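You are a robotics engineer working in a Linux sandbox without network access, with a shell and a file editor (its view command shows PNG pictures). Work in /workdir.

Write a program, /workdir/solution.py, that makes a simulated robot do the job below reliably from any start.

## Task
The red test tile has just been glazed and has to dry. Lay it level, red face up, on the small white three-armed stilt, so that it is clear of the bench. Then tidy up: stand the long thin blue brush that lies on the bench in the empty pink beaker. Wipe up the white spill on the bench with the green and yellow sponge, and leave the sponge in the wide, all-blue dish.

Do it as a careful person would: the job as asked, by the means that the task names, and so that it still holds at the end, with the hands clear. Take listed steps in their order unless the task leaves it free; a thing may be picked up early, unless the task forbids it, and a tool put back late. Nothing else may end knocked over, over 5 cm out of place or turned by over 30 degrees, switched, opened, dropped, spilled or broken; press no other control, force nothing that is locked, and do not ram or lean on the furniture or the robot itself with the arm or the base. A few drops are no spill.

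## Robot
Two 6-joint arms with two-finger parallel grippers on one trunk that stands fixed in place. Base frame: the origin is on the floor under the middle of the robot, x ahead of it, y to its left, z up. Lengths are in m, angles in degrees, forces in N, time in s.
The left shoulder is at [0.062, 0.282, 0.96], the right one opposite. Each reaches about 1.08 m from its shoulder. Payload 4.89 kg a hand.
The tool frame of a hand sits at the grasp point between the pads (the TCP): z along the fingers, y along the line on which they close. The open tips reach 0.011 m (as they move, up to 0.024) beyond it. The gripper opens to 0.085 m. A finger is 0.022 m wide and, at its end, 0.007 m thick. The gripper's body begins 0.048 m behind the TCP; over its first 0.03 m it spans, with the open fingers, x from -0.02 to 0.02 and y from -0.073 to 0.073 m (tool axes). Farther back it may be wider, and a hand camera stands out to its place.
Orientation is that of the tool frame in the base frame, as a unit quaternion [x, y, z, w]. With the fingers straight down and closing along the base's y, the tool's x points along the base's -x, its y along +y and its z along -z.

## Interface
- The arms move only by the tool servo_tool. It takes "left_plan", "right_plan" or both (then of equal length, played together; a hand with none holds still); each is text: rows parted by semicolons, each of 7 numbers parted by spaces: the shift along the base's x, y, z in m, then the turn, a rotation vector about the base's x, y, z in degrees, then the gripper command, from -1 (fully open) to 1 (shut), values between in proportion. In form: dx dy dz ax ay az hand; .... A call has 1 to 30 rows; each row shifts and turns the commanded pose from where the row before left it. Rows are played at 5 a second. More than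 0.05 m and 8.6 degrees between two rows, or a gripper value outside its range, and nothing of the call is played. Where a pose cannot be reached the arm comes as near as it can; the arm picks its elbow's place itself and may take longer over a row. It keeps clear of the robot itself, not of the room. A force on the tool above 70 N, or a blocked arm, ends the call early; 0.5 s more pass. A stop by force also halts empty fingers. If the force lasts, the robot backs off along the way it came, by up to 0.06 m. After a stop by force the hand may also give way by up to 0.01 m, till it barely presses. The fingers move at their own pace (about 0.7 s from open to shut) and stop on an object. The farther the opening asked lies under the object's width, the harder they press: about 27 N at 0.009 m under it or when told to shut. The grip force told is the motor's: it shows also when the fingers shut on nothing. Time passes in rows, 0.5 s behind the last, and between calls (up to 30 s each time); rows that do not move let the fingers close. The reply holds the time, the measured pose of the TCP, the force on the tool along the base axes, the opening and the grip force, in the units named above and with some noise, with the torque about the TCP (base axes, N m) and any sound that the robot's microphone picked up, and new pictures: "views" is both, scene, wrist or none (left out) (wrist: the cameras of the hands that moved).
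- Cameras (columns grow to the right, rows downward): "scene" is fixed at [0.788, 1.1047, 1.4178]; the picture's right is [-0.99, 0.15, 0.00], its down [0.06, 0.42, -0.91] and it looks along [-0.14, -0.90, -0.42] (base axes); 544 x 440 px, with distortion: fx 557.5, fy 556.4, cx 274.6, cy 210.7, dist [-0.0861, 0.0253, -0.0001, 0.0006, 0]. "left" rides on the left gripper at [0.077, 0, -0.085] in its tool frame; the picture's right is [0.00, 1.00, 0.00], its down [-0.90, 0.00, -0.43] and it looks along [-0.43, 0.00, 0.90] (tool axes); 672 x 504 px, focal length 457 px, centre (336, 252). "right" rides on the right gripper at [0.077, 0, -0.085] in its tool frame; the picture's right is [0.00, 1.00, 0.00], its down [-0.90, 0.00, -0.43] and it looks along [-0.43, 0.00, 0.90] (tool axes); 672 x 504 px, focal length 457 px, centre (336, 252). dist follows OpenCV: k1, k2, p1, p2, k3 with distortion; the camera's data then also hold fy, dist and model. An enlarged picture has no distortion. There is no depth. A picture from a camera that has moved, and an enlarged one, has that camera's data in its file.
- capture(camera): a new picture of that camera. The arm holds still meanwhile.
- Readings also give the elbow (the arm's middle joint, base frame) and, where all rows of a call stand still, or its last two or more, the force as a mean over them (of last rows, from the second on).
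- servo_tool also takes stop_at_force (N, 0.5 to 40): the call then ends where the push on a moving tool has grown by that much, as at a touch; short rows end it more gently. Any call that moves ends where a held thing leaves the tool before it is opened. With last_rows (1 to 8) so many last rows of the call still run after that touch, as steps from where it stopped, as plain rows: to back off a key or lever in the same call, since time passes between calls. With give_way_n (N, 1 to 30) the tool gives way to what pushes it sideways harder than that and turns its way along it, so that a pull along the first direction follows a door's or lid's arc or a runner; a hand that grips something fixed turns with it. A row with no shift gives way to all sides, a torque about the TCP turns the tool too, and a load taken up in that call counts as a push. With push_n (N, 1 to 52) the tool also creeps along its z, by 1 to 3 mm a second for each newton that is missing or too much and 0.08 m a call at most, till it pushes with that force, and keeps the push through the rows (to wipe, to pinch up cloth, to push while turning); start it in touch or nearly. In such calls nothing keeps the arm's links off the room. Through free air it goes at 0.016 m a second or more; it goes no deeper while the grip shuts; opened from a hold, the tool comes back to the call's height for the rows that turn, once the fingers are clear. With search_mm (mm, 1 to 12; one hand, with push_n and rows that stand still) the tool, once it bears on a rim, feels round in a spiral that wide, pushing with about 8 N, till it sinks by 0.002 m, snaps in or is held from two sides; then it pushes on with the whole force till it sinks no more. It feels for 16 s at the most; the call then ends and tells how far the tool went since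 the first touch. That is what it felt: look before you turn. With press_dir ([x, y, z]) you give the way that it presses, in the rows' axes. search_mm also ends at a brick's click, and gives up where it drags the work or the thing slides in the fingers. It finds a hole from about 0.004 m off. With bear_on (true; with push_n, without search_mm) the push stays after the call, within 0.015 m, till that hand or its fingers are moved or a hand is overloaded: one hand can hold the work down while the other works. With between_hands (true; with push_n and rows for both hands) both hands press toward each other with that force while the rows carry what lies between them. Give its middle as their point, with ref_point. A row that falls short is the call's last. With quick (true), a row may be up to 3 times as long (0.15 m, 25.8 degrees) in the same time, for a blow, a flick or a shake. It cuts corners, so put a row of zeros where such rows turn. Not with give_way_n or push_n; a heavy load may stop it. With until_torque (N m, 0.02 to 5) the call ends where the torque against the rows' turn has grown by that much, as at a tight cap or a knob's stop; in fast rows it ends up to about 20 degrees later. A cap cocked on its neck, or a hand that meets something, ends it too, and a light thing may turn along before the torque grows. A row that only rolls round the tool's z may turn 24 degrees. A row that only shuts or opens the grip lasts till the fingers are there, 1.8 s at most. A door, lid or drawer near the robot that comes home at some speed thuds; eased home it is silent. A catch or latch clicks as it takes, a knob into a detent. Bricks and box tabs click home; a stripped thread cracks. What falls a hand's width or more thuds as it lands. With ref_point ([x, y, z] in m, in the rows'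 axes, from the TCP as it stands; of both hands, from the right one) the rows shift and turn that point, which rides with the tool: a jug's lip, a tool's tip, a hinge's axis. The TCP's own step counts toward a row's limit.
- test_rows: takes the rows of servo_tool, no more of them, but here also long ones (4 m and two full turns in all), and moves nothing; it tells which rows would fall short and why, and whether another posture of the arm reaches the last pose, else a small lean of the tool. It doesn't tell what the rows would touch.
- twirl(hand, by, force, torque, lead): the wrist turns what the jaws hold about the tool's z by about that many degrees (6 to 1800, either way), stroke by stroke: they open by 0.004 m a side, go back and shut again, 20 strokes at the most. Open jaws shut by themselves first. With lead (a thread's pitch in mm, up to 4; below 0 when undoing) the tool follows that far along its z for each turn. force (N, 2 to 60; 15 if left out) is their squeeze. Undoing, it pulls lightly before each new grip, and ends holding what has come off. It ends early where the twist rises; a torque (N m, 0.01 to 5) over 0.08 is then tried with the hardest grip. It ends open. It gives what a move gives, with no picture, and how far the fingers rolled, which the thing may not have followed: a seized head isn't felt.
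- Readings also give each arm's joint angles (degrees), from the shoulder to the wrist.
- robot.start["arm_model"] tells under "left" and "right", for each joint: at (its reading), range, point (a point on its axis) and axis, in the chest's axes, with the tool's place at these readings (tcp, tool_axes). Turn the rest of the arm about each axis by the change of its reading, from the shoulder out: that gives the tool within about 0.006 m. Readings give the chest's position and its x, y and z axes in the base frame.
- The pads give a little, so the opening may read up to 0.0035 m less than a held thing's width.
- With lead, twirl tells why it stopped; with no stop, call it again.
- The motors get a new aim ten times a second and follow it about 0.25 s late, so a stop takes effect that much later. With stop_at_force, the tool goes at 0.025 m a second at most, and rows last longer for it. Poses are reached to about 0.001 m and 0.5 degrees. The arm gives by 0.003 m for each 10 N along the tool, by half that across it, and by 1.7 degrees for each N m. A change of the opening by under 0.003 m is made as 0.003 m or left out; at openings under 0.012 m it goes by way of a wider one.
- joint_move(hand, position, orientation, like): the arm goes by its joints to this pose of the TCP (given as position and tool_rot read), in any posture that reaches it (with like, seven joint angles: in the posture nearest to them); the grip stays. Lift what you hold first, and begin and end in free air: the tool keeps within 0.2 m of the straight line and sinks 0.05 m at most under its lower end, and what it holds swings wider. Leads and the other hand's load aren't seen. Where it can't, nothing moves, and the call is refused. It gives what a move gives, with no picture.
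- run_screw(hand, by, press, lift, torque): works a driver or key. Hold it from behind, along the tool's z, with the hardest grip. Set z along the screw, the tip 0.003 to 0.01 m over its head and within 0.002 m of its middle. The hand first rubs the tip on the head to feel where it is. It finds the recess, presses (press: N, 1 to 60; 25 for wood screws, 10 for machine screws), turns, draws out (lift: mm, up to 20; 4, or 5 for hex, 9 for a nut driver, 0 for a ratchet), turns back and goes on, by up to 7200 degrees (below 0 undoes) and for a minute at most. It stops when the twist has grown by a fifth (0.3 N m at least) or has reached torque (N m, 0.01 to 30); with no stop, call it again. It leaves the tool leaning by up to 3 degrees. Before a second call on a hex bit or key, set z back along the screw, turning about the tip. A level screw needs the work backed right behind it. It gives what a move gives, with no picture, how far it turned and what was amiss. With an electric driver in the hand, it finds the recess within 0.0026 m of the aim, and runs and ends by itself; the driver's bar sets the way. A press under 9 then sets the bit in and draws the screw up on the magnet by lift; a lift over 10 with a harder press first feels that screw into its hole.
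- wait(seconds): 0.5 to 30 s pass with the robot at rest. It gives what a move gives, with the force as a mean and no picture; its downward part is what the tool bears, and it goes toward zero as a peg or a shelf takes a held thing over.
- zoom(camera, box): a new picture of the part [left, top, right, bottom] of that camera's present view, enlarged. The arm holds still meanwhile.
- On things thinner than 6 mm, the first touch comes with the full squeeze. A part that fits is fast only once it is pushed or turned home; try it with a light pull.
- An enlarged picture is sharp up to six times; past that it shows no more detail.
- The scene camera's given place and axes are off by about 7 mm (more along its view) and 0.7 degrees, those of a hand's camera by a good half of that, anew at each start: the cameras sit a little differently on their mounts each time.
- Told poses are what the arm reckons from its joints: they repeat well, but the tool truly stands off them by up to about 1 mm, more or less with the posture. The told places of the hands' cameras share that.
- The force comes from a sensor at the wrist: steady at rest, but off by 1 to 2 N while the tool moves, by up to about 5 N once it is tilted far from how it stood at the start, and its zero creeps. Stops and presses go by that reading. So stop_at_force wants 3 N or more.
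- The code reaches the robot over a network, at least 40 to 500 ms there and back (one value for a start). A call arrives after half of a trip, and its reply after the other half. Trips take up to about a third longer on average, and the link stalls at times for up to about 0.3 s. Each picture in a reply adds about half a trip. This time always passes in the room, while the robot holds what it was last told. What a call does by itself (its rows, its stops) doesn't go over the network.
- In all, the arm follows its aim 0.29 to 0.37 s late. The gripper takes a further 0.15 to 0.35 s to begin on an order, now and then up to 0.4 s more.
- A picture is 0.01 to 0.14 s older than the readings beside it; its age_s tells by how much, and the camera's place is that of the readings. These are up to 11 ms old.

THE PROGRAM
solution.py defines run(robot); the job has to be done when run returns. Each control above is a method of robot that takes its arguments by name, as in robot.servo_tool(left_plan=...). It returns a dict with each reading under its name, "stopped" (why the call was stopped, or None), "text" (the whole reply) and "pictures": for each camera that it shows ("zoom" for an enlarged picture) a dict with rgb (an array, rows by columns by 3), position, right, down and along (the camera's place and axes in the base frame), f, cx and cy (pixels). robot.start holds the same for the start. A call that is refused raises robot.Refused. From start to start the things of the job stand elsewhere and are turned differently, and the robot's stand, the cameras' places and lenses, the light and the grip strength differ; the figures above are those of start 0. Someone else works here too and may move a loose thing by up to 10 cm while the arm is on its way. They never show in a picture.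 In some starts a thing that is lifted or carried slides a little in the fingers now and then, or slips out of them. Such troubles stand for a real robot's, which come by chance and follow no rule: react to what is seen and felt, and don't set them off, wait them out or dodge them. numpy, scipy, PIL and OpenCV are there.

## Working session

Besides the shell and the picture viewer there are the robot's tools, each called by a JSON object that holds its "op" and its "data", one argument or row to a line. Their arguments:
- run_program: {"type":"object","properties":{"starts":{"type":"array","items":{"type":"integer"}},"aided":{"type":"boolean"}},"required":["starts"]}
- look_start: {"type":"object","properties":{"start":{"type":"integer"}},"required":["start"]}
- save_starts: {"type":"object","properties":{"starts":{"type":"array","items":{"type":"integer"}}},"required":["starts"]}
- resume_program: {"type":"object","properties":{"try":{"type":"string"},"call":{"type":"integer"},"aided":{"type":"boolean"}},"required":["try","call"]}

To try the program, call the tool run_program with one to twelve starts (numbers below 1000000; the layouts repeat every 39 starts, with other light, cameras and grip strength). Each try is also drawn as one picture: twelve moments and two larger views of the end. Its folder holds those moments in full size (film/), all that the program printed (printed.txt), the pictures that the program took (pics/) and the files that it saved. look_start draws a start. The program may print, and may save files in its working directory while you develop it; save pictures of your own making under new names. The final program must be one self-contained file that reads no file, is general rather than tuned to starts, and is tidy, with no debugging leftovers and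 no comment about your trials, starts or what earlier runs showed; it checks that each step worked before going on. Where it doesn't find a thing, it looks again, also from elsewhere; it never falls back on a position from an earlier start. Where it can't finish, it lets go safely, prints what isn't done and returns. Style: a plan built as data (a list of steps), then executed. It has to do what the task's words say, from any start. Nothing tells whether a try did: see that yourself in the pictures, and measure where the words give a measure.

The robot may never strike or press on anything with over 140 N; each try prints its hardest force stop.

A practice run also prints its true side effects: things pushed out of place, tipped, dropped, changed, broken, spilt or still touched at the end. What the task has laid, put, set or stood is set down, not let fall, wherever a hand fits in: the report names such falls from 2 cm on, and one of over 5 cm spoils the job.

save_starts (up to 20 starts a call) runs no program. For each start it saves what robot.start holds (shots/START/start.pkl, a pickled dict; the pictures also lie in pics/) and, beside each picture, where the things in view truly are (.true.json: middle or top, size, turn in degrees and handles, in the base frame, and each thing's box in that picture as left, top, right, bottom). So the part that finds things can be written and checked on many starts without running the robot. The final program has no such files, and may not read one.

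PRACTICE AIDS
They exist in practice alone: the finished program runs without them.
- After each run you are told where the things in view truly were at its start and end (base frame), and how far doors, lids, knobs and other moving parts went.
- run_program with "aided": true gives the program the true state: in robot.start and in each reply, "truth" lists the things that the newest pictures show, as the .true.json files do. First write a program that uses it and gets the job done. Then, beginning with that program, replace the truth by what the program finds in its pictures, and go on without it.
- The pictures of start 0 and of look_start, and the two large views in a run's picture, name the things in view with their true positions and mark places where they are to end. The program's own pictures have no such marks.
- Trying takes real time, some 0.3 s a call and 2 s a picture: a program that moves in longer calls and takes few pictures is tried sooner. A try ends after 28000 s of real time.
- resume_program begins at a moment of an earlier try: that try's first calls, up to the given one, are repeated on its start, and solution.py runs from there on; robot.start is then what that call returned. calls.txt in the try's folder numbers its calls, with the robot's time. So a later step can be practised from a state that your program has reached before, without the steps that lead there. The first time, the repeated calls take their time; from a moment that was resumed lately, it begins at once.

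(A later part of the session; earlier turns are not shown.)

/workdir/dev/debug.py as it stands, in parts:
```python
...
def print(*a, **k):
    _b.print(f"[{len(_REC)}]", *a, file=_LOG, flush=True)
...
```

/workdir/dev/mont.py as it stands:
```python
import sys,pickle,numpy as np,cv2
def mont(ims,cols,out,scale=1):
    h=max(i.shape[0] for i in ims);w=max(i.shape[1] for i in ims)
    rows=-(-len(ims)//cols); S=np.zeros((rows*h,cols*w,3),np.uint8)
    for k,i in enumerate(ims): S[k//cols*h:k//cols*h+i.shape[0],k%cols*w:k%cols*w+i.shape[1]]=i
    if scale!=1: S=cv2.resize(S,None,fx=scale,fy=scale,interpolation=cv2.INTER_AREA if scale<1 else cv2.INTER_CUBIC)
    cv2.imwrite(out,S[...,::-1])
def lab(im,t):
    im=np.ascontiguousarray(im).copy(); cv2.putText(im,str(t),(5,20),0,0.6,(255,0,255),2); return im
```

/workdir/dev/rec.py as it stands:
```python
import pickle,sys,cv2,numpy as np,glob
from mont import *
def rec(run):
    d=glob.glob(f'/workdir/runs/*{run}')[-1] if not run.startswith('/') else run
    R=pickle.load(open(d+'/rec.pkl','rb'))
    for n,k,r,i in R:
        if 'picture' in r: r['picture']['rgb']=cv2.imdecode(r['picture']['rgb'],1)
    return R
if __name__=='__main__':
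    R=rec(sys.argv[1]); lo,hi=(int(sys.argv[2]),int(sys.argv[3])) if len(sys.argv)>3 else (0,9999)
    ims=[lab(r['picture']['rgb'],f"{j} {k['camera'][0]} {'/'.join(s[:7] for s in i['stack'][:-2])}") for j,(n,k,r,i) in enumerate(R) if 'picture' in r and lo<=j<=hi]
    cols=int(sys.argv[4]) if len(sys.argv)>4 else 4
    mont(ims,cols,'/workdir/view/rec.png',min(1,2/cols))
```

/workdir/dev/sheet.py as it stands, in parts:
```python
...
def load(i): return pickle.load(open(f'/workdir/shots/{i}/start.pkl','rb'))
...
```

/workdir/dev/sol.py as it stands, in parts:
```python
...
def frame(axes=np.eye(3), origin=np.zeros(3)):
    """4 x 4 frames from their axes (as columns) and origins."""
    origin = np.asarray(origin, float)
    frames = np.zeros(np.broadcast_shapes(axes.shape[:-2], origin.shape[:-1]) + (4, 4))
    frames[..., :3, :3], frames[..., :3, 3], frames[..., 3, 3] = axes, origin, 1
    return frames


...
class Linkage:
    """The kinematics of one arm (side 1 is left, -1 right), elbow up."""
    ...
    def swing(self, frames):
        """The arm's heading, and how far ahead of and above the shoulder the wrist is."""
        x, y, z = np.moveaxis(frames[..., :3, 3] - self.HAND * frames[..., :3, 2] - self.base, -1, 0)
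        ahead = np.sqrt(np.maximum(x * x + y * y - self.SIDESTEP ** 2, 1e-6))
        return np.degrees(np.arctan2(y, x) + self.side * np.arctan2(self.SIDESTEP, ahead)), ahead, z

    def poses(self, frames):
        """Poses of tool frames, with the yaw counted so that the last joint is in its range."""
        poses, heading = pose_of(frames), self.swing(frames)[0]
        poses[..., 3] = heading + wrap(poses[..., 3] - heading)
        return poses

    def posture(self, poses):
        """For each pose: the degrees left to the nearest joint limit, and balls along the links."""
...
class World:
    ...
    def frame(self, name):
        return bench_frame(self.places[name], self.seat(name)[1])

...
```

```bash
cd /workdir/dev; cat > t583.py <<'E'
import pickle,sys,numpy as np
rec=pickle.load(open('../runs/044_start583/rec.pkl','rb'))
print(type(rec),len(rec)); 
r=rec[205]; print(type(r), r.keys() if isinstance(r,dict) else [type(x) for x in r])
E
python t583.py; cat calls.py; cat parts/60_worker.py
```

```text
<class 'list'> 314
<class 'tuple'> [<class 'str'>, <class 'dict'>, <class 'dict'>, <class 'dict'>]
from sol import *
from rec import rec
import sys
R=rec(sys.argv[1]); lo,hi=int(sys.argv[2]),int(sys.argv[3])
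for j,(n,k,r,i) in enumerate(R):
    if not lo<=j<=hi or n in('wait','zoom'): continue
    if n=='capture':
        t=[x for x in r.get('truth',[]) if len(sys.argv)>4 and sys.argv[4] in x['name']]
        print(j,'capture',k['camera'],[(x['centre'],x.get('yaw')) for x in t]); continue
    a='left' if 'left_plan' in k else 'right'
    f=frame(Rotation.from_quat(r[a+'_tool_rot']).as_matrix(),r[a+'_position'])
    p=pose_of(f)
    print(j,a[0],'/'.join(i['stack'][3:-1])[-42:],k[a+'_plan'].count(';')+1,p[:3].round(4),p[3:].round(0),'F',r[a+'_contact_force'],'w',r[a+'_grip_width'],r[a+'_finger_force'],(r['stopped'] or '')[:0] or ('STOP' if r['stopped'] else ''))
# ---------------------------------------------------------------- the work

JOB_THINGS = ("tile", "stilt", "brush", "beaker", "sponge", "dish", "spill")
BYSTANDERS = ("pan", "plaque")


def disc(place, radius, cell, height=0.0):
    """Points that fill a level disc round a place."""
    span = np.arange(-radius, radius + cell / 2, cell)
    points = grid(span + place[0], span + place[1], (BENCH + height,))
    return points[apart(points, place) <= radius]


def some(points, count=17):
    return points[np.linspace(0, len(points) - 1, count).astype(int)]


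class Worker:
    def __init__(self, robot):
        self.robot, self.world, self.lookout = robot, World(), Lookout(robot)
        self.arms = self.left, self.right = Arm(robot, "left"), Arm(robot, "right")
        self.finished, self.last_seen = set(), np.zeros(3)
        self.stain, self.whiteness = None, None
        self.reaches = Counter()

    @property
    def clock(self):
        return max(arm.clock for arm in self.arms)

    # ---- getting about

    def go(self, arm, pose):
        """Take a hand to a pose. Close to the beaker it goes in short steps, with a glance before each."""
        if travel_cost(arm.pose, pose) < 0.002:
            return
        for _ in range(4):
            route = self.world.route(arm.linkage, arm.pose, pose, arm.front, arm.load)
            if route is not None:
                break
        else:
            raise Trouble("there is no free way for the arm")
        for via in route:
            leg = line(arm.pose, via, int(travel_cost(arm.pose, via) / 0.05) + 2)
            for index in np.flatnonzero(self.world.beaker_margin(leg[1:], arm.front) < 0.02):
                if index:
                    arm.move(leg[index])
                if self.beaker_has_moved():
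                    raise Trouble("the beaker has been moved")
            arm.move(via)

    def park(self, arm):
        self.go(arm, np.array([0.38, 0.47 * arm.linkage.side, 1.25, 0, 0, 0]))

    def travel(self, arm, pose):
        """Take one hand to a pose, with the other out of its way."""
        if self.lookout.sighting is None:
            self.beaker_has_moved()
        self.park(self.right if arm is self.left else self.left)
        self.go(arm, pose)

    # ---- looking

    def beaker_has_moved(self):
        """Glance at the beaker with the fixed camera, and note its place."""
        before = self.world.places.get("beaker")
        if before is None:
            return False
        self.world.note("beaker", "beaker", self.lookout.follow(before))
        return apart(self.world.places["beaker"], before) > 0

    def get_bearings(self):
        """Calibrate the hand cameras and find the extruder, which tells where all fittings are."""
        for arm, y in ((self.left, 0.14), (self.right, -0.14)):
            pictures = [self.robot.start["pictures"][arm.name]]
            self.travel(arm, np.array([0.48, y, 1.24, 0, 0, 0]))
            arm.mount_error = mount_error(pictures + [arm.picture()], arm.frame)
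        shape = SHAPES["extruder"]
        for arm, y, yaw in ((self.right, -0.13, 0), (self.right, -0.3, 15), (self.left, 0.05, -15)):
            self.travel(arm, np.array([0.5, y, 1.22, yaw, 15, 0]))
            place, score = find(shape, arm.view(), (0.5, 1.3, -0.5, 0.2), seeds=4)
            if score > shape.enough:
                break
        else:
            raise Trouble("the bench's machines are not to be seen")
        for _ in range(2):
            ahead = min(place[0] - 0.24, self.right.pose[0] + 0.16)
            self.travel(self.right, np.array([ahead, place[1], 1.14, 0, 15, 0]))
            closer, score = find(shape, self.right.view(), around(place, 0.3), seeds=4)
            place = closer if score > shape.enough else place
        self.world.anchor = place

    def view_of(self, points, reach, arms=None, **options):
        """A view of some points, by that one of the arms which can see them best."""
        arms = arms or [arm for arm in self.arms if arm.load] or self.arms
        options = [(*best_viewpoint(self.world, arm, some(points), reach, **options), arm) for arm in arms]
        pose, _, arm = max(options, key=lambda option: option[1])
        if pose is None:
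            raise Trouble("no hand can get a view")
        self.travel(arm, pose)
        return arm.view()

    def view_from_near(self, arm, points, near, **options):
        """A view by an arm that stays close to the pose that it is to work from."""
        level = arm.load and arm.load.name != "brush"
        attitudes = near[3:] + grid((0, -20, 20), (0,) if level else (0, -15, 15, -30, 30, -45, 45), (0,))
        return self.view_of(points, 0.2, [arm], near=near, attitudes=attitudes, **options)

    def outline_of(self, name):
        """The points that a camera has to see to find a thing."""
        return located(self.world.frame(name), np.vstack([probe.less for probe in self.world.shape(name).probes]))

    def spot(self, view, name, area):
        """Note where a thing is if it shows in a view, even in part; tells whether it does.

        A fit at the known place is given up only for a clearly better one elsewhere.
        """
        shape, view = self.world.shape(name), view.lowered(self.world.seat(name)[1])
        near, _ = refit(shape, view, self.world.places[name])
        fit = fit_in_sight(shape, view, near)
        look, place, score = recognise(name, view, area)
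        if score > shape.enough:
            lead = fit_in_sight(SHAPES[look], view, place) - fit
            if fit <= shape.enough or lead > min(8 * apart(place, near), 0.08):
                self.world.note(name, look, place)
                return True
        if fit > shape.enough:
            self.world.note(name, self.world.looks[name], near)
        return fit > shape.enough

    def survey(self, wanted, everywhere=False):
        """Look over the bench patch by patch, and then again from elsewhere, till all wanted is found."""
        if self.world.anchor is None:
            self.get_bearings()
        x0, x1, y0, y1 = self.world.area
        patches = grid(np.linspace(x0, x1, 5)[1::2], np.linspace(y0, y1, 9)[1::2], (0,))
        order = patches[:, 1] + 0.1 * patches[:, 0] if everywhere else apart(patches, self.last_seen)
        eyes = [[] for _ in patches]
        scores = {name: SHAPES[name].enough for name in (*wanted, *BYSTANDERS) if name not in self.world.places}
        for index in np.tile(np.argsort(order), 3):
            if all(name in self.world.places for name in wanted) and (all(eyes) or not everywhere):
                return
            points = disc(patches[index], 0.17, 0.04, 0.01)
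            view = self.view_of(points[distance(points, self.world.fittings()) > 0.005], 0.42, unlike=eyes[index])
            eyes[index].append(view.eye)
            for name in scores:
                look, place, score = recognise(name, view, self.world.area)
                if score > scores[name]:
                    self.world.note(name, look, place)
                    scores[name] = score
        missing = [name for name in wanted if name not in self.world.places]
        if missing:
            raise Trouble(f"the {' and the '.join(missing)} can't be found")

    def forget(self, name):
        self.last_seen = self.world.places.pop(name)

    def locate(self, name, view, arm=None):
        """Bring a thing's place up to date from a view, else from round about; tells how far it was off."""
        before = self.world.places[name]
        area, unseen, eyes = around(before, 0.22), disc(before, 0.13, 0.03), [view.eye]
        for other in set(self.world.places) - self.finished - {name, "spill"}:
            if self.world.looks[other] in SHAPES and apart(self.world.places[other], before) < 0.2:
                self.spot(view, other, area)
        while not self.spot(view, name, area):
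            if len(eyes) > 3:
                self.forget(name)
                raise Trouble(f"the {name} is no longer where it was")
            if arm and arm.load:
                view = self.view_from_near(arm, unseen, arm.pose, subject=name, unlike=eyes)
            else:
                view = self.view_of(unseen, 0.33, subject=name, unlike=eyes)
            eyes.append(view.eye)
        return float(apart(self.world.places[name], before)) if len(eyes) == 1 else np.inf

    def look_at(self, name, reach=0.25):
        return self.view_of(self.outline_of(name), reach, subject=name)

    def recheck(self, name):
        return self.locate(name, self.look_at(name))

    # ---- taking hold

    def choose_grip(self, name, goals):
        """An arm and a grip; the more often a hand has reached for the thing, the more the choice varies."""
        return best_grip(self.world, self.arms, name, goals, chance=0.01 * max(self.reaches[name] - 3, 0))

    def hold(self, name, bases):
        """The arm that holds a thing in such a way that it can take it to each of the bases."""
        looked = False
        for tries_left in range(12, 0, -1):
            self.survey(bases)
            for arm in self.arms:
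                if arm.load and arm.load.name == name:
                    return arm
            self.survey([name])
            choice = self.choose_grip(name, [goal_at(base, self.world.places[base]) for base in bases])
            if choice and (self.world.looks[name] == name or tries_left <= 4):
                self.pick(name, *choice)
            elif looked:
                self.bring_closer(name, (0.6, self.world.places[bases[-1]][1] / 3))
            else:
                self.recheck(bases[-1])
                self.recheck(name)
                looked = True
        raise Trouble(f"no good grip on the {name} was found")

    def bring_closer(self, name, near):
        """Get a thing to an open place that both arms reach, lifted or else drawn there, and the right way up."""
        look = self.world.looks[name]
        if look in STANDING and (self.recheck(name) > 0.015 or self.world.looks[name] != look):
            return
        if look == "sponge upturned":
            goals = [goal_on_end(open_place(self.world, name, near, margin=0.08), end) for end in (1, -1)]
        else:
            goals = [goal_at("bench", open_place(self.world, name, near))]
        for goal in goals:
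            choice = self.choose_grip(name, [goal])
            if choice:
                if self.pick(name, *choice):
                    self.lower(choice[0], goal)
                return
        if name != "sponge":
            raise Trouble(f"the {name} is out of reach")
        nudge = look in STANDING and best_nudge(self.world, self.arms, name)
        if nudge:
            self.push_over(*nudge)
        else:
            self.draw_out(name)
        self.recheck(name)

    def draw_out(self, name):
        """Pinch the sponge low down and draw it along the bench into the open."""
        arm, _, entry, _, _ = best_pull(self.world, self.arms, name)
        if self.locate(name, self.view_from_near(arm, self.outline_of(name), entry, subject=name)) > 0.02:
            return
        arm, opening, entry, pose, end = best_pull(self.world, [arm], name)
        heading = (end - pose)[:3] / apart(pose, end)
        arm.set_opening(opening)
        self.travel(arm, entry)
        if arm.touch(pose, force=10, stride=0.004) and arm.pose[2] > pose[2] + 0.006:
            raise Trouble(f"the fingers met something on their way to the {name}")
        if not self.world.is_caught(name) or self.tug(arm, shifted(pose, 0.07 * heading)):
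            self.trail(arm, name, end)
            retreat = np.linalg.norm((entry - pose)[:3])
        else:
            self.haul(arm, name, end, heading)
            retreat = 0.06
        self.world.places[name] = self.world.places[name] + (*(arm.pose - pose)[:2], 0)
        arm.set_opening(opening)
        arm.move(backed(arm.pose, retreat), stride=0.008)
        arm.set_opening(OPEN)

    def trail(self, arm, name, end):
        """Draw the loose sponge along with its leading edge eased off the bench, lest it trip over it."""
        arm.set_opening(1.35 * self.world.body(name)[4])
        rise = headroom(self.world, arm, name, end) * UP
        if not arm.glide(shifted(arm.pose, rise), 0.004):
            arm.glide(shifted(end, rise), 0.008)
        arm.glide(shifted(arm.pose, -rise), 0.004)

    def tug(self, arm, goal):
        """Try to free the caught sponge by a firm grip on its whole width; tells whether it came."""
        arm.set_opening(0.016)
        return arm.squeeze > 20 and not arm.glide(goal, 0.005) and arm.squeeze > 15 and arm.drag < 12

    def haul(self, arm, name, end, heading):
        """Shut the fingers on an edge of the caught sponge and draw it free.

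        Held so, it rears up against the fingers, which therefore lean back before they let go.
        """
        arm.set_opening(0)
        sink = (0.002 - tip_height(end, 0)) * UP
        arm.move(shifted(arm.pose, sink), stride=0.002)
        if "left the tool" in (arm.glide(shifted(end, sink), 0.004) or ""):
            arm.glide(shifted(end, sink), 0.004)
        arm.move(leaning_back(self.world, arm, name, shifted(arm.pose, -sink), heading), stride=0.01)
        arm.set_opening(0.02)

    def push_over(self, arm, start, end):
        arm.set_opening(0)
        self.travel(arm, shifted(start, 0.035 * UP))
        if not arm.touch(start, stride=0.004):
            arm.touch(end, force=8, stride=0.004)
        arm.move(shifted(arm.pose, 0.05 * UP), stride=0.012)
        arm.set_opening(OPEN)

    def pick(self, name, arm, grip):
        """Grip a thing and lift it; False if it turns out to lie elsewhere, so that the grip is to be chosen anew."""
        handling, look = grip.handling, self.world.looks[name]
        pose, room = room_to_grip(self.world, arm, name, grip)
        self.reaches[name] += 1
        arm.set_opening(OPEN)
        for close in (False, True):
            hover = backed(pose, grip.standoff)
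            if close:
                arm.set_opening(handling.approach)
                self.travel(arm, hover)
            view = arm.view() if close else self.view_from_near(arm, self.outline_of(name), hover, subject=name)
            moved, earlier = self.locate(name, view), pose
            pose, room = room_to_grip(self.world, arm, name, grip)
            changed = moved > 0.015 or abs(pose[3] - earlier[3]) > 12 or self.world.looks[name] != look
            if changed or room < TIGHT_ROOM or self.world.is_caught(name):
                return False
        arm.move(backed(pose, grip.standoff))
        self.reach_down(arm, pose, name)
        arm.set_opening(handling.asked)
        arm.load = Load(name, np.linalg.inv(arm.frame) @ self.world.frame(name), handling.width)
        self.forget(name)
        if not arm.holding or abs(arm.width - handling.width) > (0.012 if handling.asked else 0.0045):
            arm.load = None
            raise Trouble(f"the fingers missed the {name}")
        arm.move(shifted(arm.pose, 0.025 * UP), stride=0.005)
        arm.check_load()
        self.reaches[name] = 0
        return True

    def reach_down(self, arm, pose, name):
        """Bring the open fingers round a thing; for a thin one, they feel for the bench first."""
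        tips = tip_height(pose, arm.opening)
        thin = tips < 0.008
        stop = shifted(pose, (0.004 - tips) * UP) if thin else pose
        if arm.touch(stop, stride=0.004):
            if arm.pose[2] > max(pose[2], stop[2]) + 0.003:
                raise Trouble(f"the fingers met something on their way to the {name}")
            pose = shifted(arm.pose, max(tips, 0.001) * UP) if thin else arm.pose
        elif thin and arm.touch(shifted(pose, -(tips + 0.003) * UP), stride=0.001):
            pose[2] = np.clip(arm.pose[2] + tips, pose[2] - 0.0015, pose[2] + 0.002)
        arm.move(pose, stride=0.003)

    # ---- putting down

    def pose_for(self, arm, goal):
        poses, room = room_to_put(self.world, arm, arm.load, goal)
        if room.max() < TIGHT_ROOM:
            raise Trouble(f"the {arm.load.name} can't be put down as it is held")
        merit = np.minimum(room, AMPLE_ROOM) - 0.02 * travel_cost(poses, arm.pose)
        return poses[np.argmax(merit - (room < min(room.max(), 0.012)))]

    def put(self, name, base):
        """Take a thing to its base, which is looked at once more just before it is set down."""
        arm = self.hold(name, [base])
        for _ in range(4):
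            goal = goal_at(base, self.world.places[base])
            hover = shifted(self.pose_for(arm, goal), goal.hover * UP)
            if self.locate(base, self.view_from_near(arm, self.outline_of(base), hover, subject=base), arm) < 0.02:
                return self.lower(arm, goal_at(base, self.world.places[base]))
        raise Trouble(f"the {base} is not seen in the same place twice")

    def lower(self, arm, goal):
        """Set the load down by touch, let go and draw back."""
        name = arm.load.name
        self.travel(arm, shifted(self.pose_for(arm, goal), goal.hover * UP))
        arm.check_load()
        pose = self.pose_for(arm, goal)
        arm.move(shifted(pose, goal.hover * UP))
        if goal.base == "beaker" and self.beaker_has_moved():
            raise Trouble("the beaker has been moved")
        blocked = arm.touch(shifted(pose, 0.01 * UP), stride=0.005)
        met = blocked or arm.touch(shifted(pose, -0.004 * UP), force=3, stride=0.001)
        if blocked or (goal.base == "stilt" and not met) or (goal.base == "beaker" and self.beaker_has_moved()):
            arm.move(shifted(pose, goal.hover * UP), stride=0.01)
            raise Trouble(f"the {name} did not come down on the {goal.base} as it should")
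        place = place_of(arm.frame @ arm.load.frame @ goal.stance)
        arm.set_opening(0.075 if name == "sponge" else min(arm.width + 0.022, OPEN))
        arm.load = None
        self.world.note(name, goal.look or self.world.looks[name], place)
        release = arm.pose
        arm.move(backed(release, goal.retreat), stride=0.012)
        arm.set_opening(OPEN)
        for _ in range(3):
            if name != "sponge" or goal.look or not self.clings(arm, name):
                break
            self.strip_off(arm, release)

    def clings(self, arm, name):
        """Whether the sponge has come up with the open hand, which makes it look too large."""
        shape, cell = self.world.shape(name), 0.002
        top = self.world.seat(name)[1] + shape.height
        _, amount = arm.view().plan_view(shape.colour, around(self.world.places[name], 0.1), top, cell)
        return np.sum(amount > 0.3) * cell ** 2 > 1.7 * SPONGE[0] * SPONGE[1]

    def strip_off(self, arm, pose):
        """Take the hand back down to a pose, and draw each finger sideways off what clings to it."""
        above, aside = arm.pose, 0.007 * arm.frame[:3, 1]
        arm.touch(pose, stride=0.005)
        for goal in [shifted(arm.pose, side * aside) for side in (1, -1, 0)]:
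            arm.touch(goal, stride=0.003)
        arm.move(above, stride=0.012)

    def free_hands(self):
        """After trouble: draw the hands back, set down what they still hold, and open them."""
        for arm in self.arms:
            arm.settle()
            if arm.holding:
                arm.glide(shifted(arm.pose, 0.02 * UP), 0.005)
                self.lower(arm, goal_at("bench", open_place(self.world, arm.load.name, arm.pose)))
            else:
                if arm.load:
                    self.last_seen, arm.load = arm.pose, None
                arm.set_opening(min(arm.width + 0.02, OPEN))
                if arm.pose[2] < BENCH + 0.1:
                    arm.glide(backed(arm.pose, 0.05), 0.01)
                arm.set_opening(OPEN)

    # ---- wiping

    def see_stain(self):
        """Look at the whole of the spill's place, and note the points that are white."""
        unseen = disc(self.world.places["spill"], 0.075, 0.002)
        unseen = unseen[distance(unseen, self.world.solids(("spill", "bench"))) > 0.01]
        count, stain, eyes = len(unseen), [], []
        while len(unseen) > 0.03 * count and len(eyes) < 4:
            loaded = [arm for arm in self.arms if arm.load]
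            view = (self.view_from_near(loaded[0], unseen, loaded[0].pose, unlike=eyes) if loaded
                    else self.view_of(unseen, 0.28, unlike=eyes))
            eyes.append(view.eye)
            white = np.min([view.sample("white", unseen + 0.0015 * way) for way in circle(1, 0, 4)[1]], 0)
            if self.whiteness is None:
                self.whiteness = np.nanpercentile(white, 85)
            stain.append(unseen[white > 0.55 * self.whiteness])
            unseen = unseen[np.isnan(white)]
        self.stain = np.vstack(stain)

    def wipe(self, name, base):
        """Press the sponge on the bench and take it to and fro over what is still white."""
        self.survey([base])
        if self.stain is None:
            self.see_stain()
        arm = self.hold(name, [base, "dish"])
        for overshoot in (0.02, 0.01, 0.0):
            way, room = wiping_way(self.world, arm, self.stain, overshoot)
            if room > LEAST_ROOM:
                break
        else:
            raise Trouble("there is no room to wipe")
        self.travel(arm, shifted(way[0], 0.02 * UP))
        arm.check_load()
        arm.touch(shifted(way[0], -0.006 * UP), force=6)
        sunk = arm.pose[2] - way[0, 2]
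        for pose in way[1:]:
            arm.move(shifted(pose, sunk * UP), stride=0.012)
        arm.move(shifted(arm.pose, 0.03 * UP), stride=0.008)

    # ---- checking the results

    def rests_level(self, name, base):
        """Seen from two sides, the tile is level, clear of the bench and over the stilt's middle."""
        views = [self.look_at(name, 0.18)]
        self.locate(name, views[0])
        views.append(self.view_of(self.outline_of(name), 0.18, subject=name, unlike=[views[0].eye]))
        guess = self.world.frame(name)
        seen, score = fit_in_space(SHAPES[name], views, guess, guess, (0.002, 0.002, 0.002, 2, 2, 2))
        height, off = seen[2, 3] - BENCH, apart(seen[:3, 3], self.world.places[base])
        tilt = np.degrees(np.arccos(min(seen[2, 2], 1)))
        return score > 0.4 and height > 0.001 and tilt < 8 and off < 0.012

    def stands_in(self, name, base):
        """Seen from above, the blue handle shows in the mouth of the beaker."""
        view = self.look_at(base)
        self.locate(base, view)
        mouth = disc(self.world.places[base], BEAKER_RADIUS - 0.005, 0.001, BEAKER_HEIGHT)
        if np.sum(view.sample("blue", mouth) > 0.3) > 40:
            return True
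        self.forget(name)
        return False

    def is_clean(self, name, base):
        self.see_stain()
        return len(self.stain) < 5

    def lies_in(self, name, base):
        view = self.look_at(name)
        self.locate(name, view)
        self.spot(view, base, around(self.world.places[base], 0.2))
        return apart(self.world.places[name], self.world.places[base]) < 0.02


# ---------------------------------------------------------------- the plan

@dataclass
class Step:
    aim: str
    action: callable
    check: callable
    things: tuple
    attempts: int = 8
    seconds: float = 900


PLAN = [
    Step("lay the tile level on the stilt", Worker.put, Worker.rests_level, ("tile", "stilt")),
    Step("stand the brush in the beaker", Worker.put, Worker.stands_in, ("brush", "beaker")),
    Step("wipe up the spill", Worker.wipe, Worker.is_clean, ("sponge", "spill")),
    Step("leave the sponge in the dish", Worker.put, Worker.lies_in, ("sponge", "dish")),
]


def attempt(action, *arguments):
    """Run an action; gives whether it went without trouble, and its result."""
    try:
        return True, action(*arguments)
    except Trouble as trouble:
        print(f"Trouble: {trouble}.")
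        return False, None


def carry_out(worker, step):
    """Work at a step till its check confirms it; tells whether it did."""
    worker.finished -= set(step.things)
    deadline = worker.clock + step.seconds
    for _ in range(step.attempts):
        smooth, _ = attempt(step.action, worker, *step.things)
        if smooth:
            smooth, confirmed = attempt(step.check, worker, *step.things)
            if confirmed:
                return True
        if not smooth:
            attempt(worker.free_hands)
        if worker.clock > deadline:
            break
    attempt(worker.free_hands)
    return False


def run(robot):
    worker = Worker(robot)
    attempt(worker.survey, JOB_THINGS, True)
    for step in PLAN:
        if not carry_out(worker, step):
            print(f"Not done: {step.aim}.")
        elif step.action is Worker.put:
            worker.finished |= set(step.things)
    for arm in worker.arms:
        attempt(worker.park, arm)
```

```bash
cd /workdir/dev; cat parts/10_geom.py
```

```text
# ---------------------------------------------------------------- geometry

def turn(axis, degrees):
    """Rotation matrices about a base axis (0, 1 or 2)."""
    angle = np.radians(np.asarray(degrees, float))
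    i, j = (axis + 1) % 3, (axis + 2) % 3
    matrix = np.zeros(angle.shape + (3, 3))
    matrix[..., axis, axis] = 1
    matrix[..., i, i] = matrix[..., j, j] = np.cos(angle)
    matrix[..., j, i] = np.sin(angle)
    matrix[..., i, j] = -np.sin(angle)
    return matrix


def frame(axes=np.eye(3), origin=np.zeros(3)):
    """4 x 4 frames from their axes (as columns) and origins."""
    origin = np.asarray(origin, float)
    frames = np.zeros(np.broadcast_shapes(axes.shape[:-2], origin.shape[:-1]) + (4, 4))
    frames[..., :3, :3], frames[..., :3, 3], frames[..., 3, 3] = axes, origin, 1
    return frames


def hand_frame(pose):
    """The tool frame at a pose. All angles zero: fingers down, camera on the robot's side.

    A positive pitch swings the fingers away from the camera's side; roll leans them about
    the level line that yaw points along.
    """
    pose = np.asarray(pose, float)
    return frame(turn(2, pose[..., 3]) @ turn(0, pose[..., 5]) @ turn(1, 180 - pose[..., 4]), pose[..., :3])


def pose_of(frames):
    angles = (np.arctan2(-frames[..., 0, 1], frames[..., 1, 1]),
              np.arctan2(-frames[..., 2, 0], -frames[..., 2, 2]),
              np.arcsin(np.clip(frames[..., 2, 1], -1, 1)))
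    return np.concatenate([frames[..., :3, 3], np.degrees(np.stack(angles, -1))], -1)


def bench_frame(place, height=0.0):
    """The frame of a thing at a place: on its underside, with x along its length."""
    place = np.asarray(place, float)
    return frame(turn(2, place[..., 2]), place * (1, 1, 0) + (BENCH + height) * UP)


def place_of(frames):
    yaw = np.degrees(np.arctan2(frames[..., 1, 0], frames[..., 0, 0]))
    return np.stack([frames[..., 0, 3], frames[..., 1, 3], yaw], -1)


def located(frames, points):
    """Points given in a frame (or in each of many), seen from outside it."""
    return points @ np.swapaxes(frames[..., :3, :3], -1, -2) + frames[..., None, :3, 3]


def shifted(pose, shift):
    moved = np.array(pose, float)
    moved[..., :3] += shift
    return moved


def backed(pose, distance):
    """A pose drawn back along the fingers."""
    return shifted(pose, -distance * hand_frame(pose)[..., :3, 2])


def wrap(degrees, period=360):
    return (degrees + period / 2) % period - period / 2


def grid(*values):
    """All combinations of the given values, one to a row."""
    return np.stack(np.meshgrid(*values, indexing="ij"), -1).reshape(-1, len(values)).astype(float)


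def line(start, end, count):
    return np.linspace(np.asarray(start, float), np.asarray(end, float), count)


def dot(a, b):
    return np.sum(a * b, -1)


def apart(a, b):
    return np.linalg.norm(np.asarray(a)[..., :2] - np.asarray(b)[..., :2], axis=-1)


def around(place, reach):
    """The area (x0, x1, y0, y1) within reach of a place."""
    return np.repeat(place[:2], 2) + reach * np.array([-1, 1, -1, 1])


def climb(score, start, step, rounds=6):
    """Pattern search for the best score near start; score takes many rows at once."""
    best, step = np.array(start, float), np.array(step, float)
    moves = grid(*[(0, -1, 1) if size else (0,) for size in step])
    for _ in range(rounds):
        for _ in range(8):
            scores = score(best + moves * step)
            pick = int(np.argmax(scores))
            best = best + moves[pick] * step
            if pick == 0:
                break
        step = step / 2
    return best, float(scores[pick])


# ---------------------------------------------------------------- the shape of hands and arms

def tip_reach(opening):
    """How far the fingertips reach beyond the TCP."""
    return float(np.interp(opening, (0.022, 0.035, 0.046, 0.0595, 0.072, 0.085),
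                           (0.0242, 0.023, 0.0215, 0.019, 0.0153, 0.011)))


def tip_corners(opening):
    half = opening / 2
    return grid((-0.011, 0.011), (-half - 0.007, -half, half, half + 0.007), (tip_reach(opening),))


def tip_height(pose, opening):
    """How high above the bench the lowest corner of the fingertips is."""
    return located(hand_frame(pose), tip_corners(opening))[..., 2].min(-1) - BENCH


def pad_points(opening):
    """Points over a finger's pad, brought to the middle plane of the hand."""
    return grid(np.linspace(-0.011, 0.011, 12), (0,), tip_reach(opening) - np.linspace(0, 0.035, 36))


def balls(start, end, radius, count):
    return np.column_stack([line(start, end, count), np.full(count, radius)])


def finger_balls(opening):
    """Balls (x, y, z, radius) that fill the two fingers, in the tool frame."""
    half, tip, share = opening / 2, tip_reach(opening), opening / OPEN
    elbow = (half + 0.020, tip - 0.048)
    knuckle = (0.051 + 0.011 * share ** 0.5, -0.060 - 0.026 * share)
    parts = []
    for side in (-1, 1):
        for x in (-0.006, 0.006):
            parts.append(balls((x, side * (half + 0.004), tip - 0.005),
                               (x, side * (half + 0.006), tip - 0.033), 0.0055, 4))
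            parts.append(balls((x, side * elbow[0], elbow[1]),
                               (x, side * knuckle[0], knuckle[1]), 0.013, 4))
        parts.append(balls((0, side * (half + 0.006), tip - 0.052), (0, side * 0.02, -0.075), 0.018, 3))
    return np.vstack(parts)


BODY_BALLS = np.vstack([
    balls((0, -0.012, -0.072), (0, 0.012, -0.072), 0.024, 2),
    balls((0, 0, -0.120), (0, 0, -0.272), 0.041, 7),
    balls((0.079, 0, -0.100), (0.079, 0, -0.100), 0.021, 1),
    balls((0.045, 0, -0.118), (0.062, 0, -0.110), 0.012, 2),
    balls((-0.044, -0.01, -0.094), (-0.044, 0.01, -0.094), 0.018, 2),
])

LOAD_BALLS = {
    "tile": grid(np.linspace(-0.029, 0.029, 6), np.linspace(-0.019, 0.019, 4), (0.0045,), (0.007,)),
    "sponge": grid(np.linspace(-0.032, 0.032, 4), (-0.016, 0, 0.016), (0.016,), (0.017,)),
    "brush": balls((-0.096, 0, BRUSH_RADIUS), (0.096, 0, BRUSH_RADIUS), 0.004, 17),
}


def moved_balls(frames, parts):
    centres = located(frames, parts[:, :3])
    return np.concatenate([centres, np.broadcast_to(parts[:, 3:], centres.shape[:-1] + (1,))], -1)


class Linkage:
    """The kinematics of one arm (side 1 is left, -1 right), elbow up."""
    UPPER, FORE, SIDESTEP, WRIST, HAND = 0.425, 0.392, 0.134, 0.100, 0.242

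    def __init__(self, side):
        self.side, self.base = side, np.array([0.06, 0.42 * side, 0.96])

    def swing(self, frames):
        """The arm's heading, and how far ahead of and above the shoulder the wrist is."""
        x, y, z = np.moveaxis(frames[..., :3, 3] - self.HAND * frames[..., :3, 2] - self.base, -1, 0)
        ahead = np.sqrt(np.maximum(x * x + y * y - self.SIDESTEP ** 2, 1e-6))
        return np.degrees(np.arctan2(y, x) + self.side * np.arctan2(self.SIDESTEP, ahead)), ahead, z

    def poses(self, frames):
        """Poses of tool frames, with the yaw counted so that the last joint is in its range."""
        poses, heading = pose_of(frames), self.swing(frames)[0]
        poses[..., 3] = heading + wrap(poses[..., 3] - heading)
        return poses

    def posture(self, poses):
        """For each pose: the degrees left to the nearest joint limit, and balls along the links."""
        frames = hand_frame(poses)
        tool_x, tool_z = frames[:, :3, 0], frames[:, :3, 2]
        heading, ahead, height = self.swing(frames)
        out, across, _ = np.moveaxis(turn(2, heading), -1, 0)
        tilt = np.arctan2(-dot(tool_z, out), -tool_z[:, 2])
        wrist_axis = np.cos(tilt)[:, None] * out - np.sin(tilt)[:, None] * UP
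        ahead, height = ahead - self.WRIST * np.cos(tilt), height + self.WRIST * np.sin(tilt)
        cosine = (ahead ** 2 + height ** 2 - self.UPPER ** 2 - self.FORE ** 2) / (2 * self.UPPER * self.FORE)
        bend = np.arccos(np.clip(cosine, -1, 1))
        rise = np.arctan2(height, ahead) + np.arctan2(self.FORE * np.sin(bend), self.UPPER + self.FORE * np.cos(bend))
        twist = np.degrees(np.arctan2(dot(tool_x, np.cross(tool_z, wrist_axis)), -dot(tool_x, wrist_axis)))
        twist = poses[:, 3] - heading + wrap(twist - poses[:, 3] + heading)
        nod = 90 + np.degrees(bend - rise - tilt)
        slack = np.min([np.degrees(bend) - 12, 145 - np.degrees(bend), 168 - np.abs(twist), nod + 45, 200 - nod,
                        65 - np.degrees(np.abs(np.arcsin(dot(tool_z, across)))), 80 - np.abs(heading),
                        138 - np.degrees(rise)], 0)
        elbow = self.base + self.UPPER * (np.cos(rise)[:, None] * out + np.sin(rise)[:, None] * UP)
        wrist = self.base + ahead[:, None] * out + height[:, None] * UP
        inward = -self.side * across
        corner = wrist + self.SIDESTEP * inward
        links = [(elbow - 0.02 * inward, elbow + 0.15 * inward, 0.062, 3), (elbow, wrist, 0.048, 9),
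                 (wrist, wrist, 0.07, 1), (wrist - 0.03 * inward, corner, 0.048, 5),
                 (corner - 0.03 * wrist_axis, corner + self.WRIST * wrist_axis, 0.043, 4)]
        parts = [np.dstack([np.linspace(start, end, count, axis=1), np.full((len(poses), count), radius)])
                 for start, end, radius, count in links]
        return slack, np.concatenate(parts + [moved_balls(frames, BODY_BALLS)], 1)
```

```bash
cd /workdir/dev; cat > t583.py <<'E'
from sol import *
from rec import rec
R=rec('044_start583')
L=Linkage(-1)
for j in list(range(189,232))+[260,290,312,313]:
    n,k,r,i=R[j]
    if n!='servo_tool': continue
    f=frame(Rotation.from_quat(r['right_tool_rot']).as_matrix(),r['right_position'])
    p=L.poses(f)
    print(j,p[:3].round(3),p[3:].round(0),r['right_joint angles'],L.posture(p[None])[0].round(1), L.swing(f)[0].round(1))
print(R[205][1]['right_plan'][:300])
print(R[205][2]['text'])
print(R[229][2]['text'])
print(R[229][1]['right_plan'][:300])
print(R[0][2].keys())
E
python t583.py
```

```text
189 [ 0.902 -0.058  1.188] [30. 35. -0.] [12.1, 44.5, 0.0, 35.5, 113.6, 79.8, -15.0] [23.7] 12.1
192 [ 0.769 -0.033  1.119] [-28.   5.  11.] [17.9, 37.3, 0.0, 47.0, 95.7, 86.2, 46.4] [34.8] 17.9
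193 [0.983 0.004 0.994] [-136.  -30.   18.] [17.4, 69.3, 0.0, 16.8, 120.5, 91.3, 148.5] [4.6] 17.4
196 [0.983 0.004 0.994] [-136.  -30.   18.] [17.5, 69.2, 0.0, 17.1, 120.7, 91.4, 148.5] [5.] 17.5
197 [0.981 0.008 0.954] [-156.  -45.   18.] [19.6, 65.6, 0.0, 38.0, 150.5, 99.3, 164.0] [4.1] 19.6
198 [1.024 0.014 0.913] [-156.  -45.   18.] [19.0, 79.8, 0.0, 15.0, 142.2, 98.9, 163.5] [3.1] 19.0
199 [1.024 0.015 0.915] [-156.  -45.   18.] [19.1, 80.0, 0.0, 14.5, 141.9, 99.0, 163.5] [2.3] 19.1
200 [1.024 0.014 0.93 ] [-156.  -45.   18.] [19.0, 79.6, 0.0, 12.9, 139.8, 98.9, 163.5] [1.] 19.0
201 [ 0.824 -0.004  0.931] [-156.  -45.   18.] [23.1, 46.6, 0.0, 79.4, 172.5, 102.2, 166.7] [1.3] 23.1
202 [ 0.824 -0.003  0.914] [-156.  -45.   18.] [23.2, 48.0, 0.0, 79.7, 174.2, 102.3, 166.7] [1.3] 23.2
203 [ 0.824 -0.004  0.913] [-156.  -45.   18.] [23.2, 48.1, 0.0, 79.8, 174.4, 102.3, 166.7] [1.4] 23.2
204 [ 0.78  -0.008  0.953] [204. -45.  18.] [24.3, 40.5, 0.0, 87.3, 174.2, 103.2, 167.5] [-24.6] 24.3
205 [ 0.791 -0.03   0.953] [188. -47.  25.] [27.5, 44.2, 0.0, 81.9, 169.9, 121.2, 175.3] [-16.7] 27.5
206 [ 0.792 -0.032  0.953] [188. -47.  26.] [27.5, 44.4, 0.0, 81.7, 169.8, 121.9, 175.4] [-16.6] 27.5
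207 [ 0.793 -0.034  0.953] [187. -48.  27.] [27.7, 44.9, 0.0, 81.2, 170.0, 123.3, 175.5] [-16.6] 27.7
208 [ 0.794 -0.036  0.953] [186. -48.  28.] [27.8, 45.3, 0.0, 80.9, 170.0, 124.5, 175.2] [-16.7] 27.8
209 [ 0.795 -0.039  0.953] [185. -49.  28.] [27.8, 45.5, 0.0, 80.9, 170.8, 125.2, 175.2] [-16.9] 27.8
210 [ 0.796 -0.04   0.953] [184. -49.  29.] [28.1, 46.0, 0.0, 80.4, 170.3, 126.8, 175.4] [-16.6] 28.1
211 [ 0.797 -0.042  0.953] [184. -49.  29.] [28.1, 46.3, 0.0, 79.9, 170.1, 127.5, 175.5] [-16.6] 28.1
212 [ 0.798 -0.044  0.953] [183. -49.  30.] [28.2, 46.7, 0.0, 79.6, 170.3, 128.7, 175.1] [-16.9] 28.1
213 [ 0.799 -0.046  0.952] [182. -50.  31.] [28.3, 47.1, 0.0, 79.3, 170.3, 129.8, 175.5] [-16.5] 28.3
214 [ 0.801 -0.048  0.953] [181. -50.  31.] [28.3, 47.4, 0.0, 78.8, 170.1, 130.5, 175.5] [-16.5] 28.3
215 [ 0.801 -0.05   0.953] [180. -51.  32.] [28.4, 47.9, 0.0, 78.6, 171.0, 131.7, 175.1] [-16.9] 28.4
216 [ 0.802 -0.051  0.952] [179. -51.  33.] [28.6, 48.4, 0.0, 78.1, 170.6, 133.1, 175.3] [-16.7] 28.6
217 [ 0.804 -0.053  0.953] [178. -52.  34.] [28.6, 48.6, 0.0, 77.6, 170.3, 133.8, 175.3] [-16.7] 28.6
218 [ 0.804 -0.055  0.953] [177. -52.  34.] [28.7, 49.1, 0.0, 77.3, 170.8, 135.0, 175.4] [-16.5] 28.7
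219 [ 0.805 -0.057  0.953] [176. -53.  35.] [28.7, 49.4, 0.0, 77.0, 170.6, 135.8, 175.4] [-16.6] 28.7
220 [ 0.806 -0.058  0.953] [176. -53.  35.] [28.8, 50.0, 0.0, 76.3, 170.7, 136.9, 175.0] [-16.9] 28.8
221 [ 0.807 -0.06   0.953] [174. -54.  36.] [28.9, 50.6, 0.0, 75.8, 170.8, 138.3, 175.1] [-16.9] 28.9
222 [ 0.808 -0.062  0.954] [173. -54.  37.] [28.9, 50.8, 0.0, 75.5, 170.6, 139.0, 175.1] [-16.8] 28.9
223 [ 0.809 -0.064  0.953] [172. -55.  37.] [29.0, 51.4, 0.0, 74.8, 170.5, 140.3, 175.3] [-16.6] 29.0
224 [ 0.81  -0.066  0.953] [171. -55.  38.] [29.0, 51.7, 0.0, 74.5, 170.4, 141.1, 175.4] [-16.7] 29.0
227 [ 0.81  -0.066  0.953] [171. -55.  38.] [29.0, 51.7, 0.0, 74.5, 170.4, 141.1, 175.3] [-16.7] 29.0
228 [ 0.788 -0.053  0.967] [172. -56.  38.] [30.8, 49.6, 0.0, 77.0, 171.1, 142.3, 175.2] [-16.9] 30.8
229 [ 0.788 -0.055  0.967] [172. -56.  38.] [30.7, 49.5, 0.0, 77.3, 171.3, 142.3, 175.1] [-16.8] 30.7
230 [ 0.788 -0.055  0.968] [171. -56.  38.] [30.7, 49.4, 0.0, 77.0, 170.6, 142.6, 175.7] [-16.2] 30.7
260 [ 0.763 -0.058  0.984] [171. -57.  41.] [32.0, 46.6, 0.0, 80.9, 171.7, 145.1, 174.7] [-17.3] 31.9
312 [ 0.749 -0.115  1.006] [163. -59.  44.] [29.6, 42.7, 0.0, 86.1, 171.5, 149.9, 175.4] [-16.7] 29.6
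313 [ 0.748 -0.117  1.006] [163. -59.  43.] [29.5, 42.3, 0.0, 86.6, 171.9, 149.7, 175.1] [-16.8] 29.5
0.00000 -0.00000 0.00000 -0.00015 0.00056 -1.98899 -0.64706;0.00000 -0.00000 0.00000 -0.00013 0.00056 -1.98899 -0.64706;0.00000 -0.00000 0.00000 -0.00011 0.00057 -1.98899 -0.64706;0.00000 -0.00000 0.00000 -0.00009 0.00057 -1.98899 -0.64706;0.00000 -0.00000 0.00000 -0.00007 0.00057 -1.98899 -0.64706;Traceback (most recent call last):
  File "/workdir/dev/t583.py", line 12, in <module>
    print(R[205][2]['text'])
          ~~~~~~~~~^^^^^^^^
KeyError: 'text'
```

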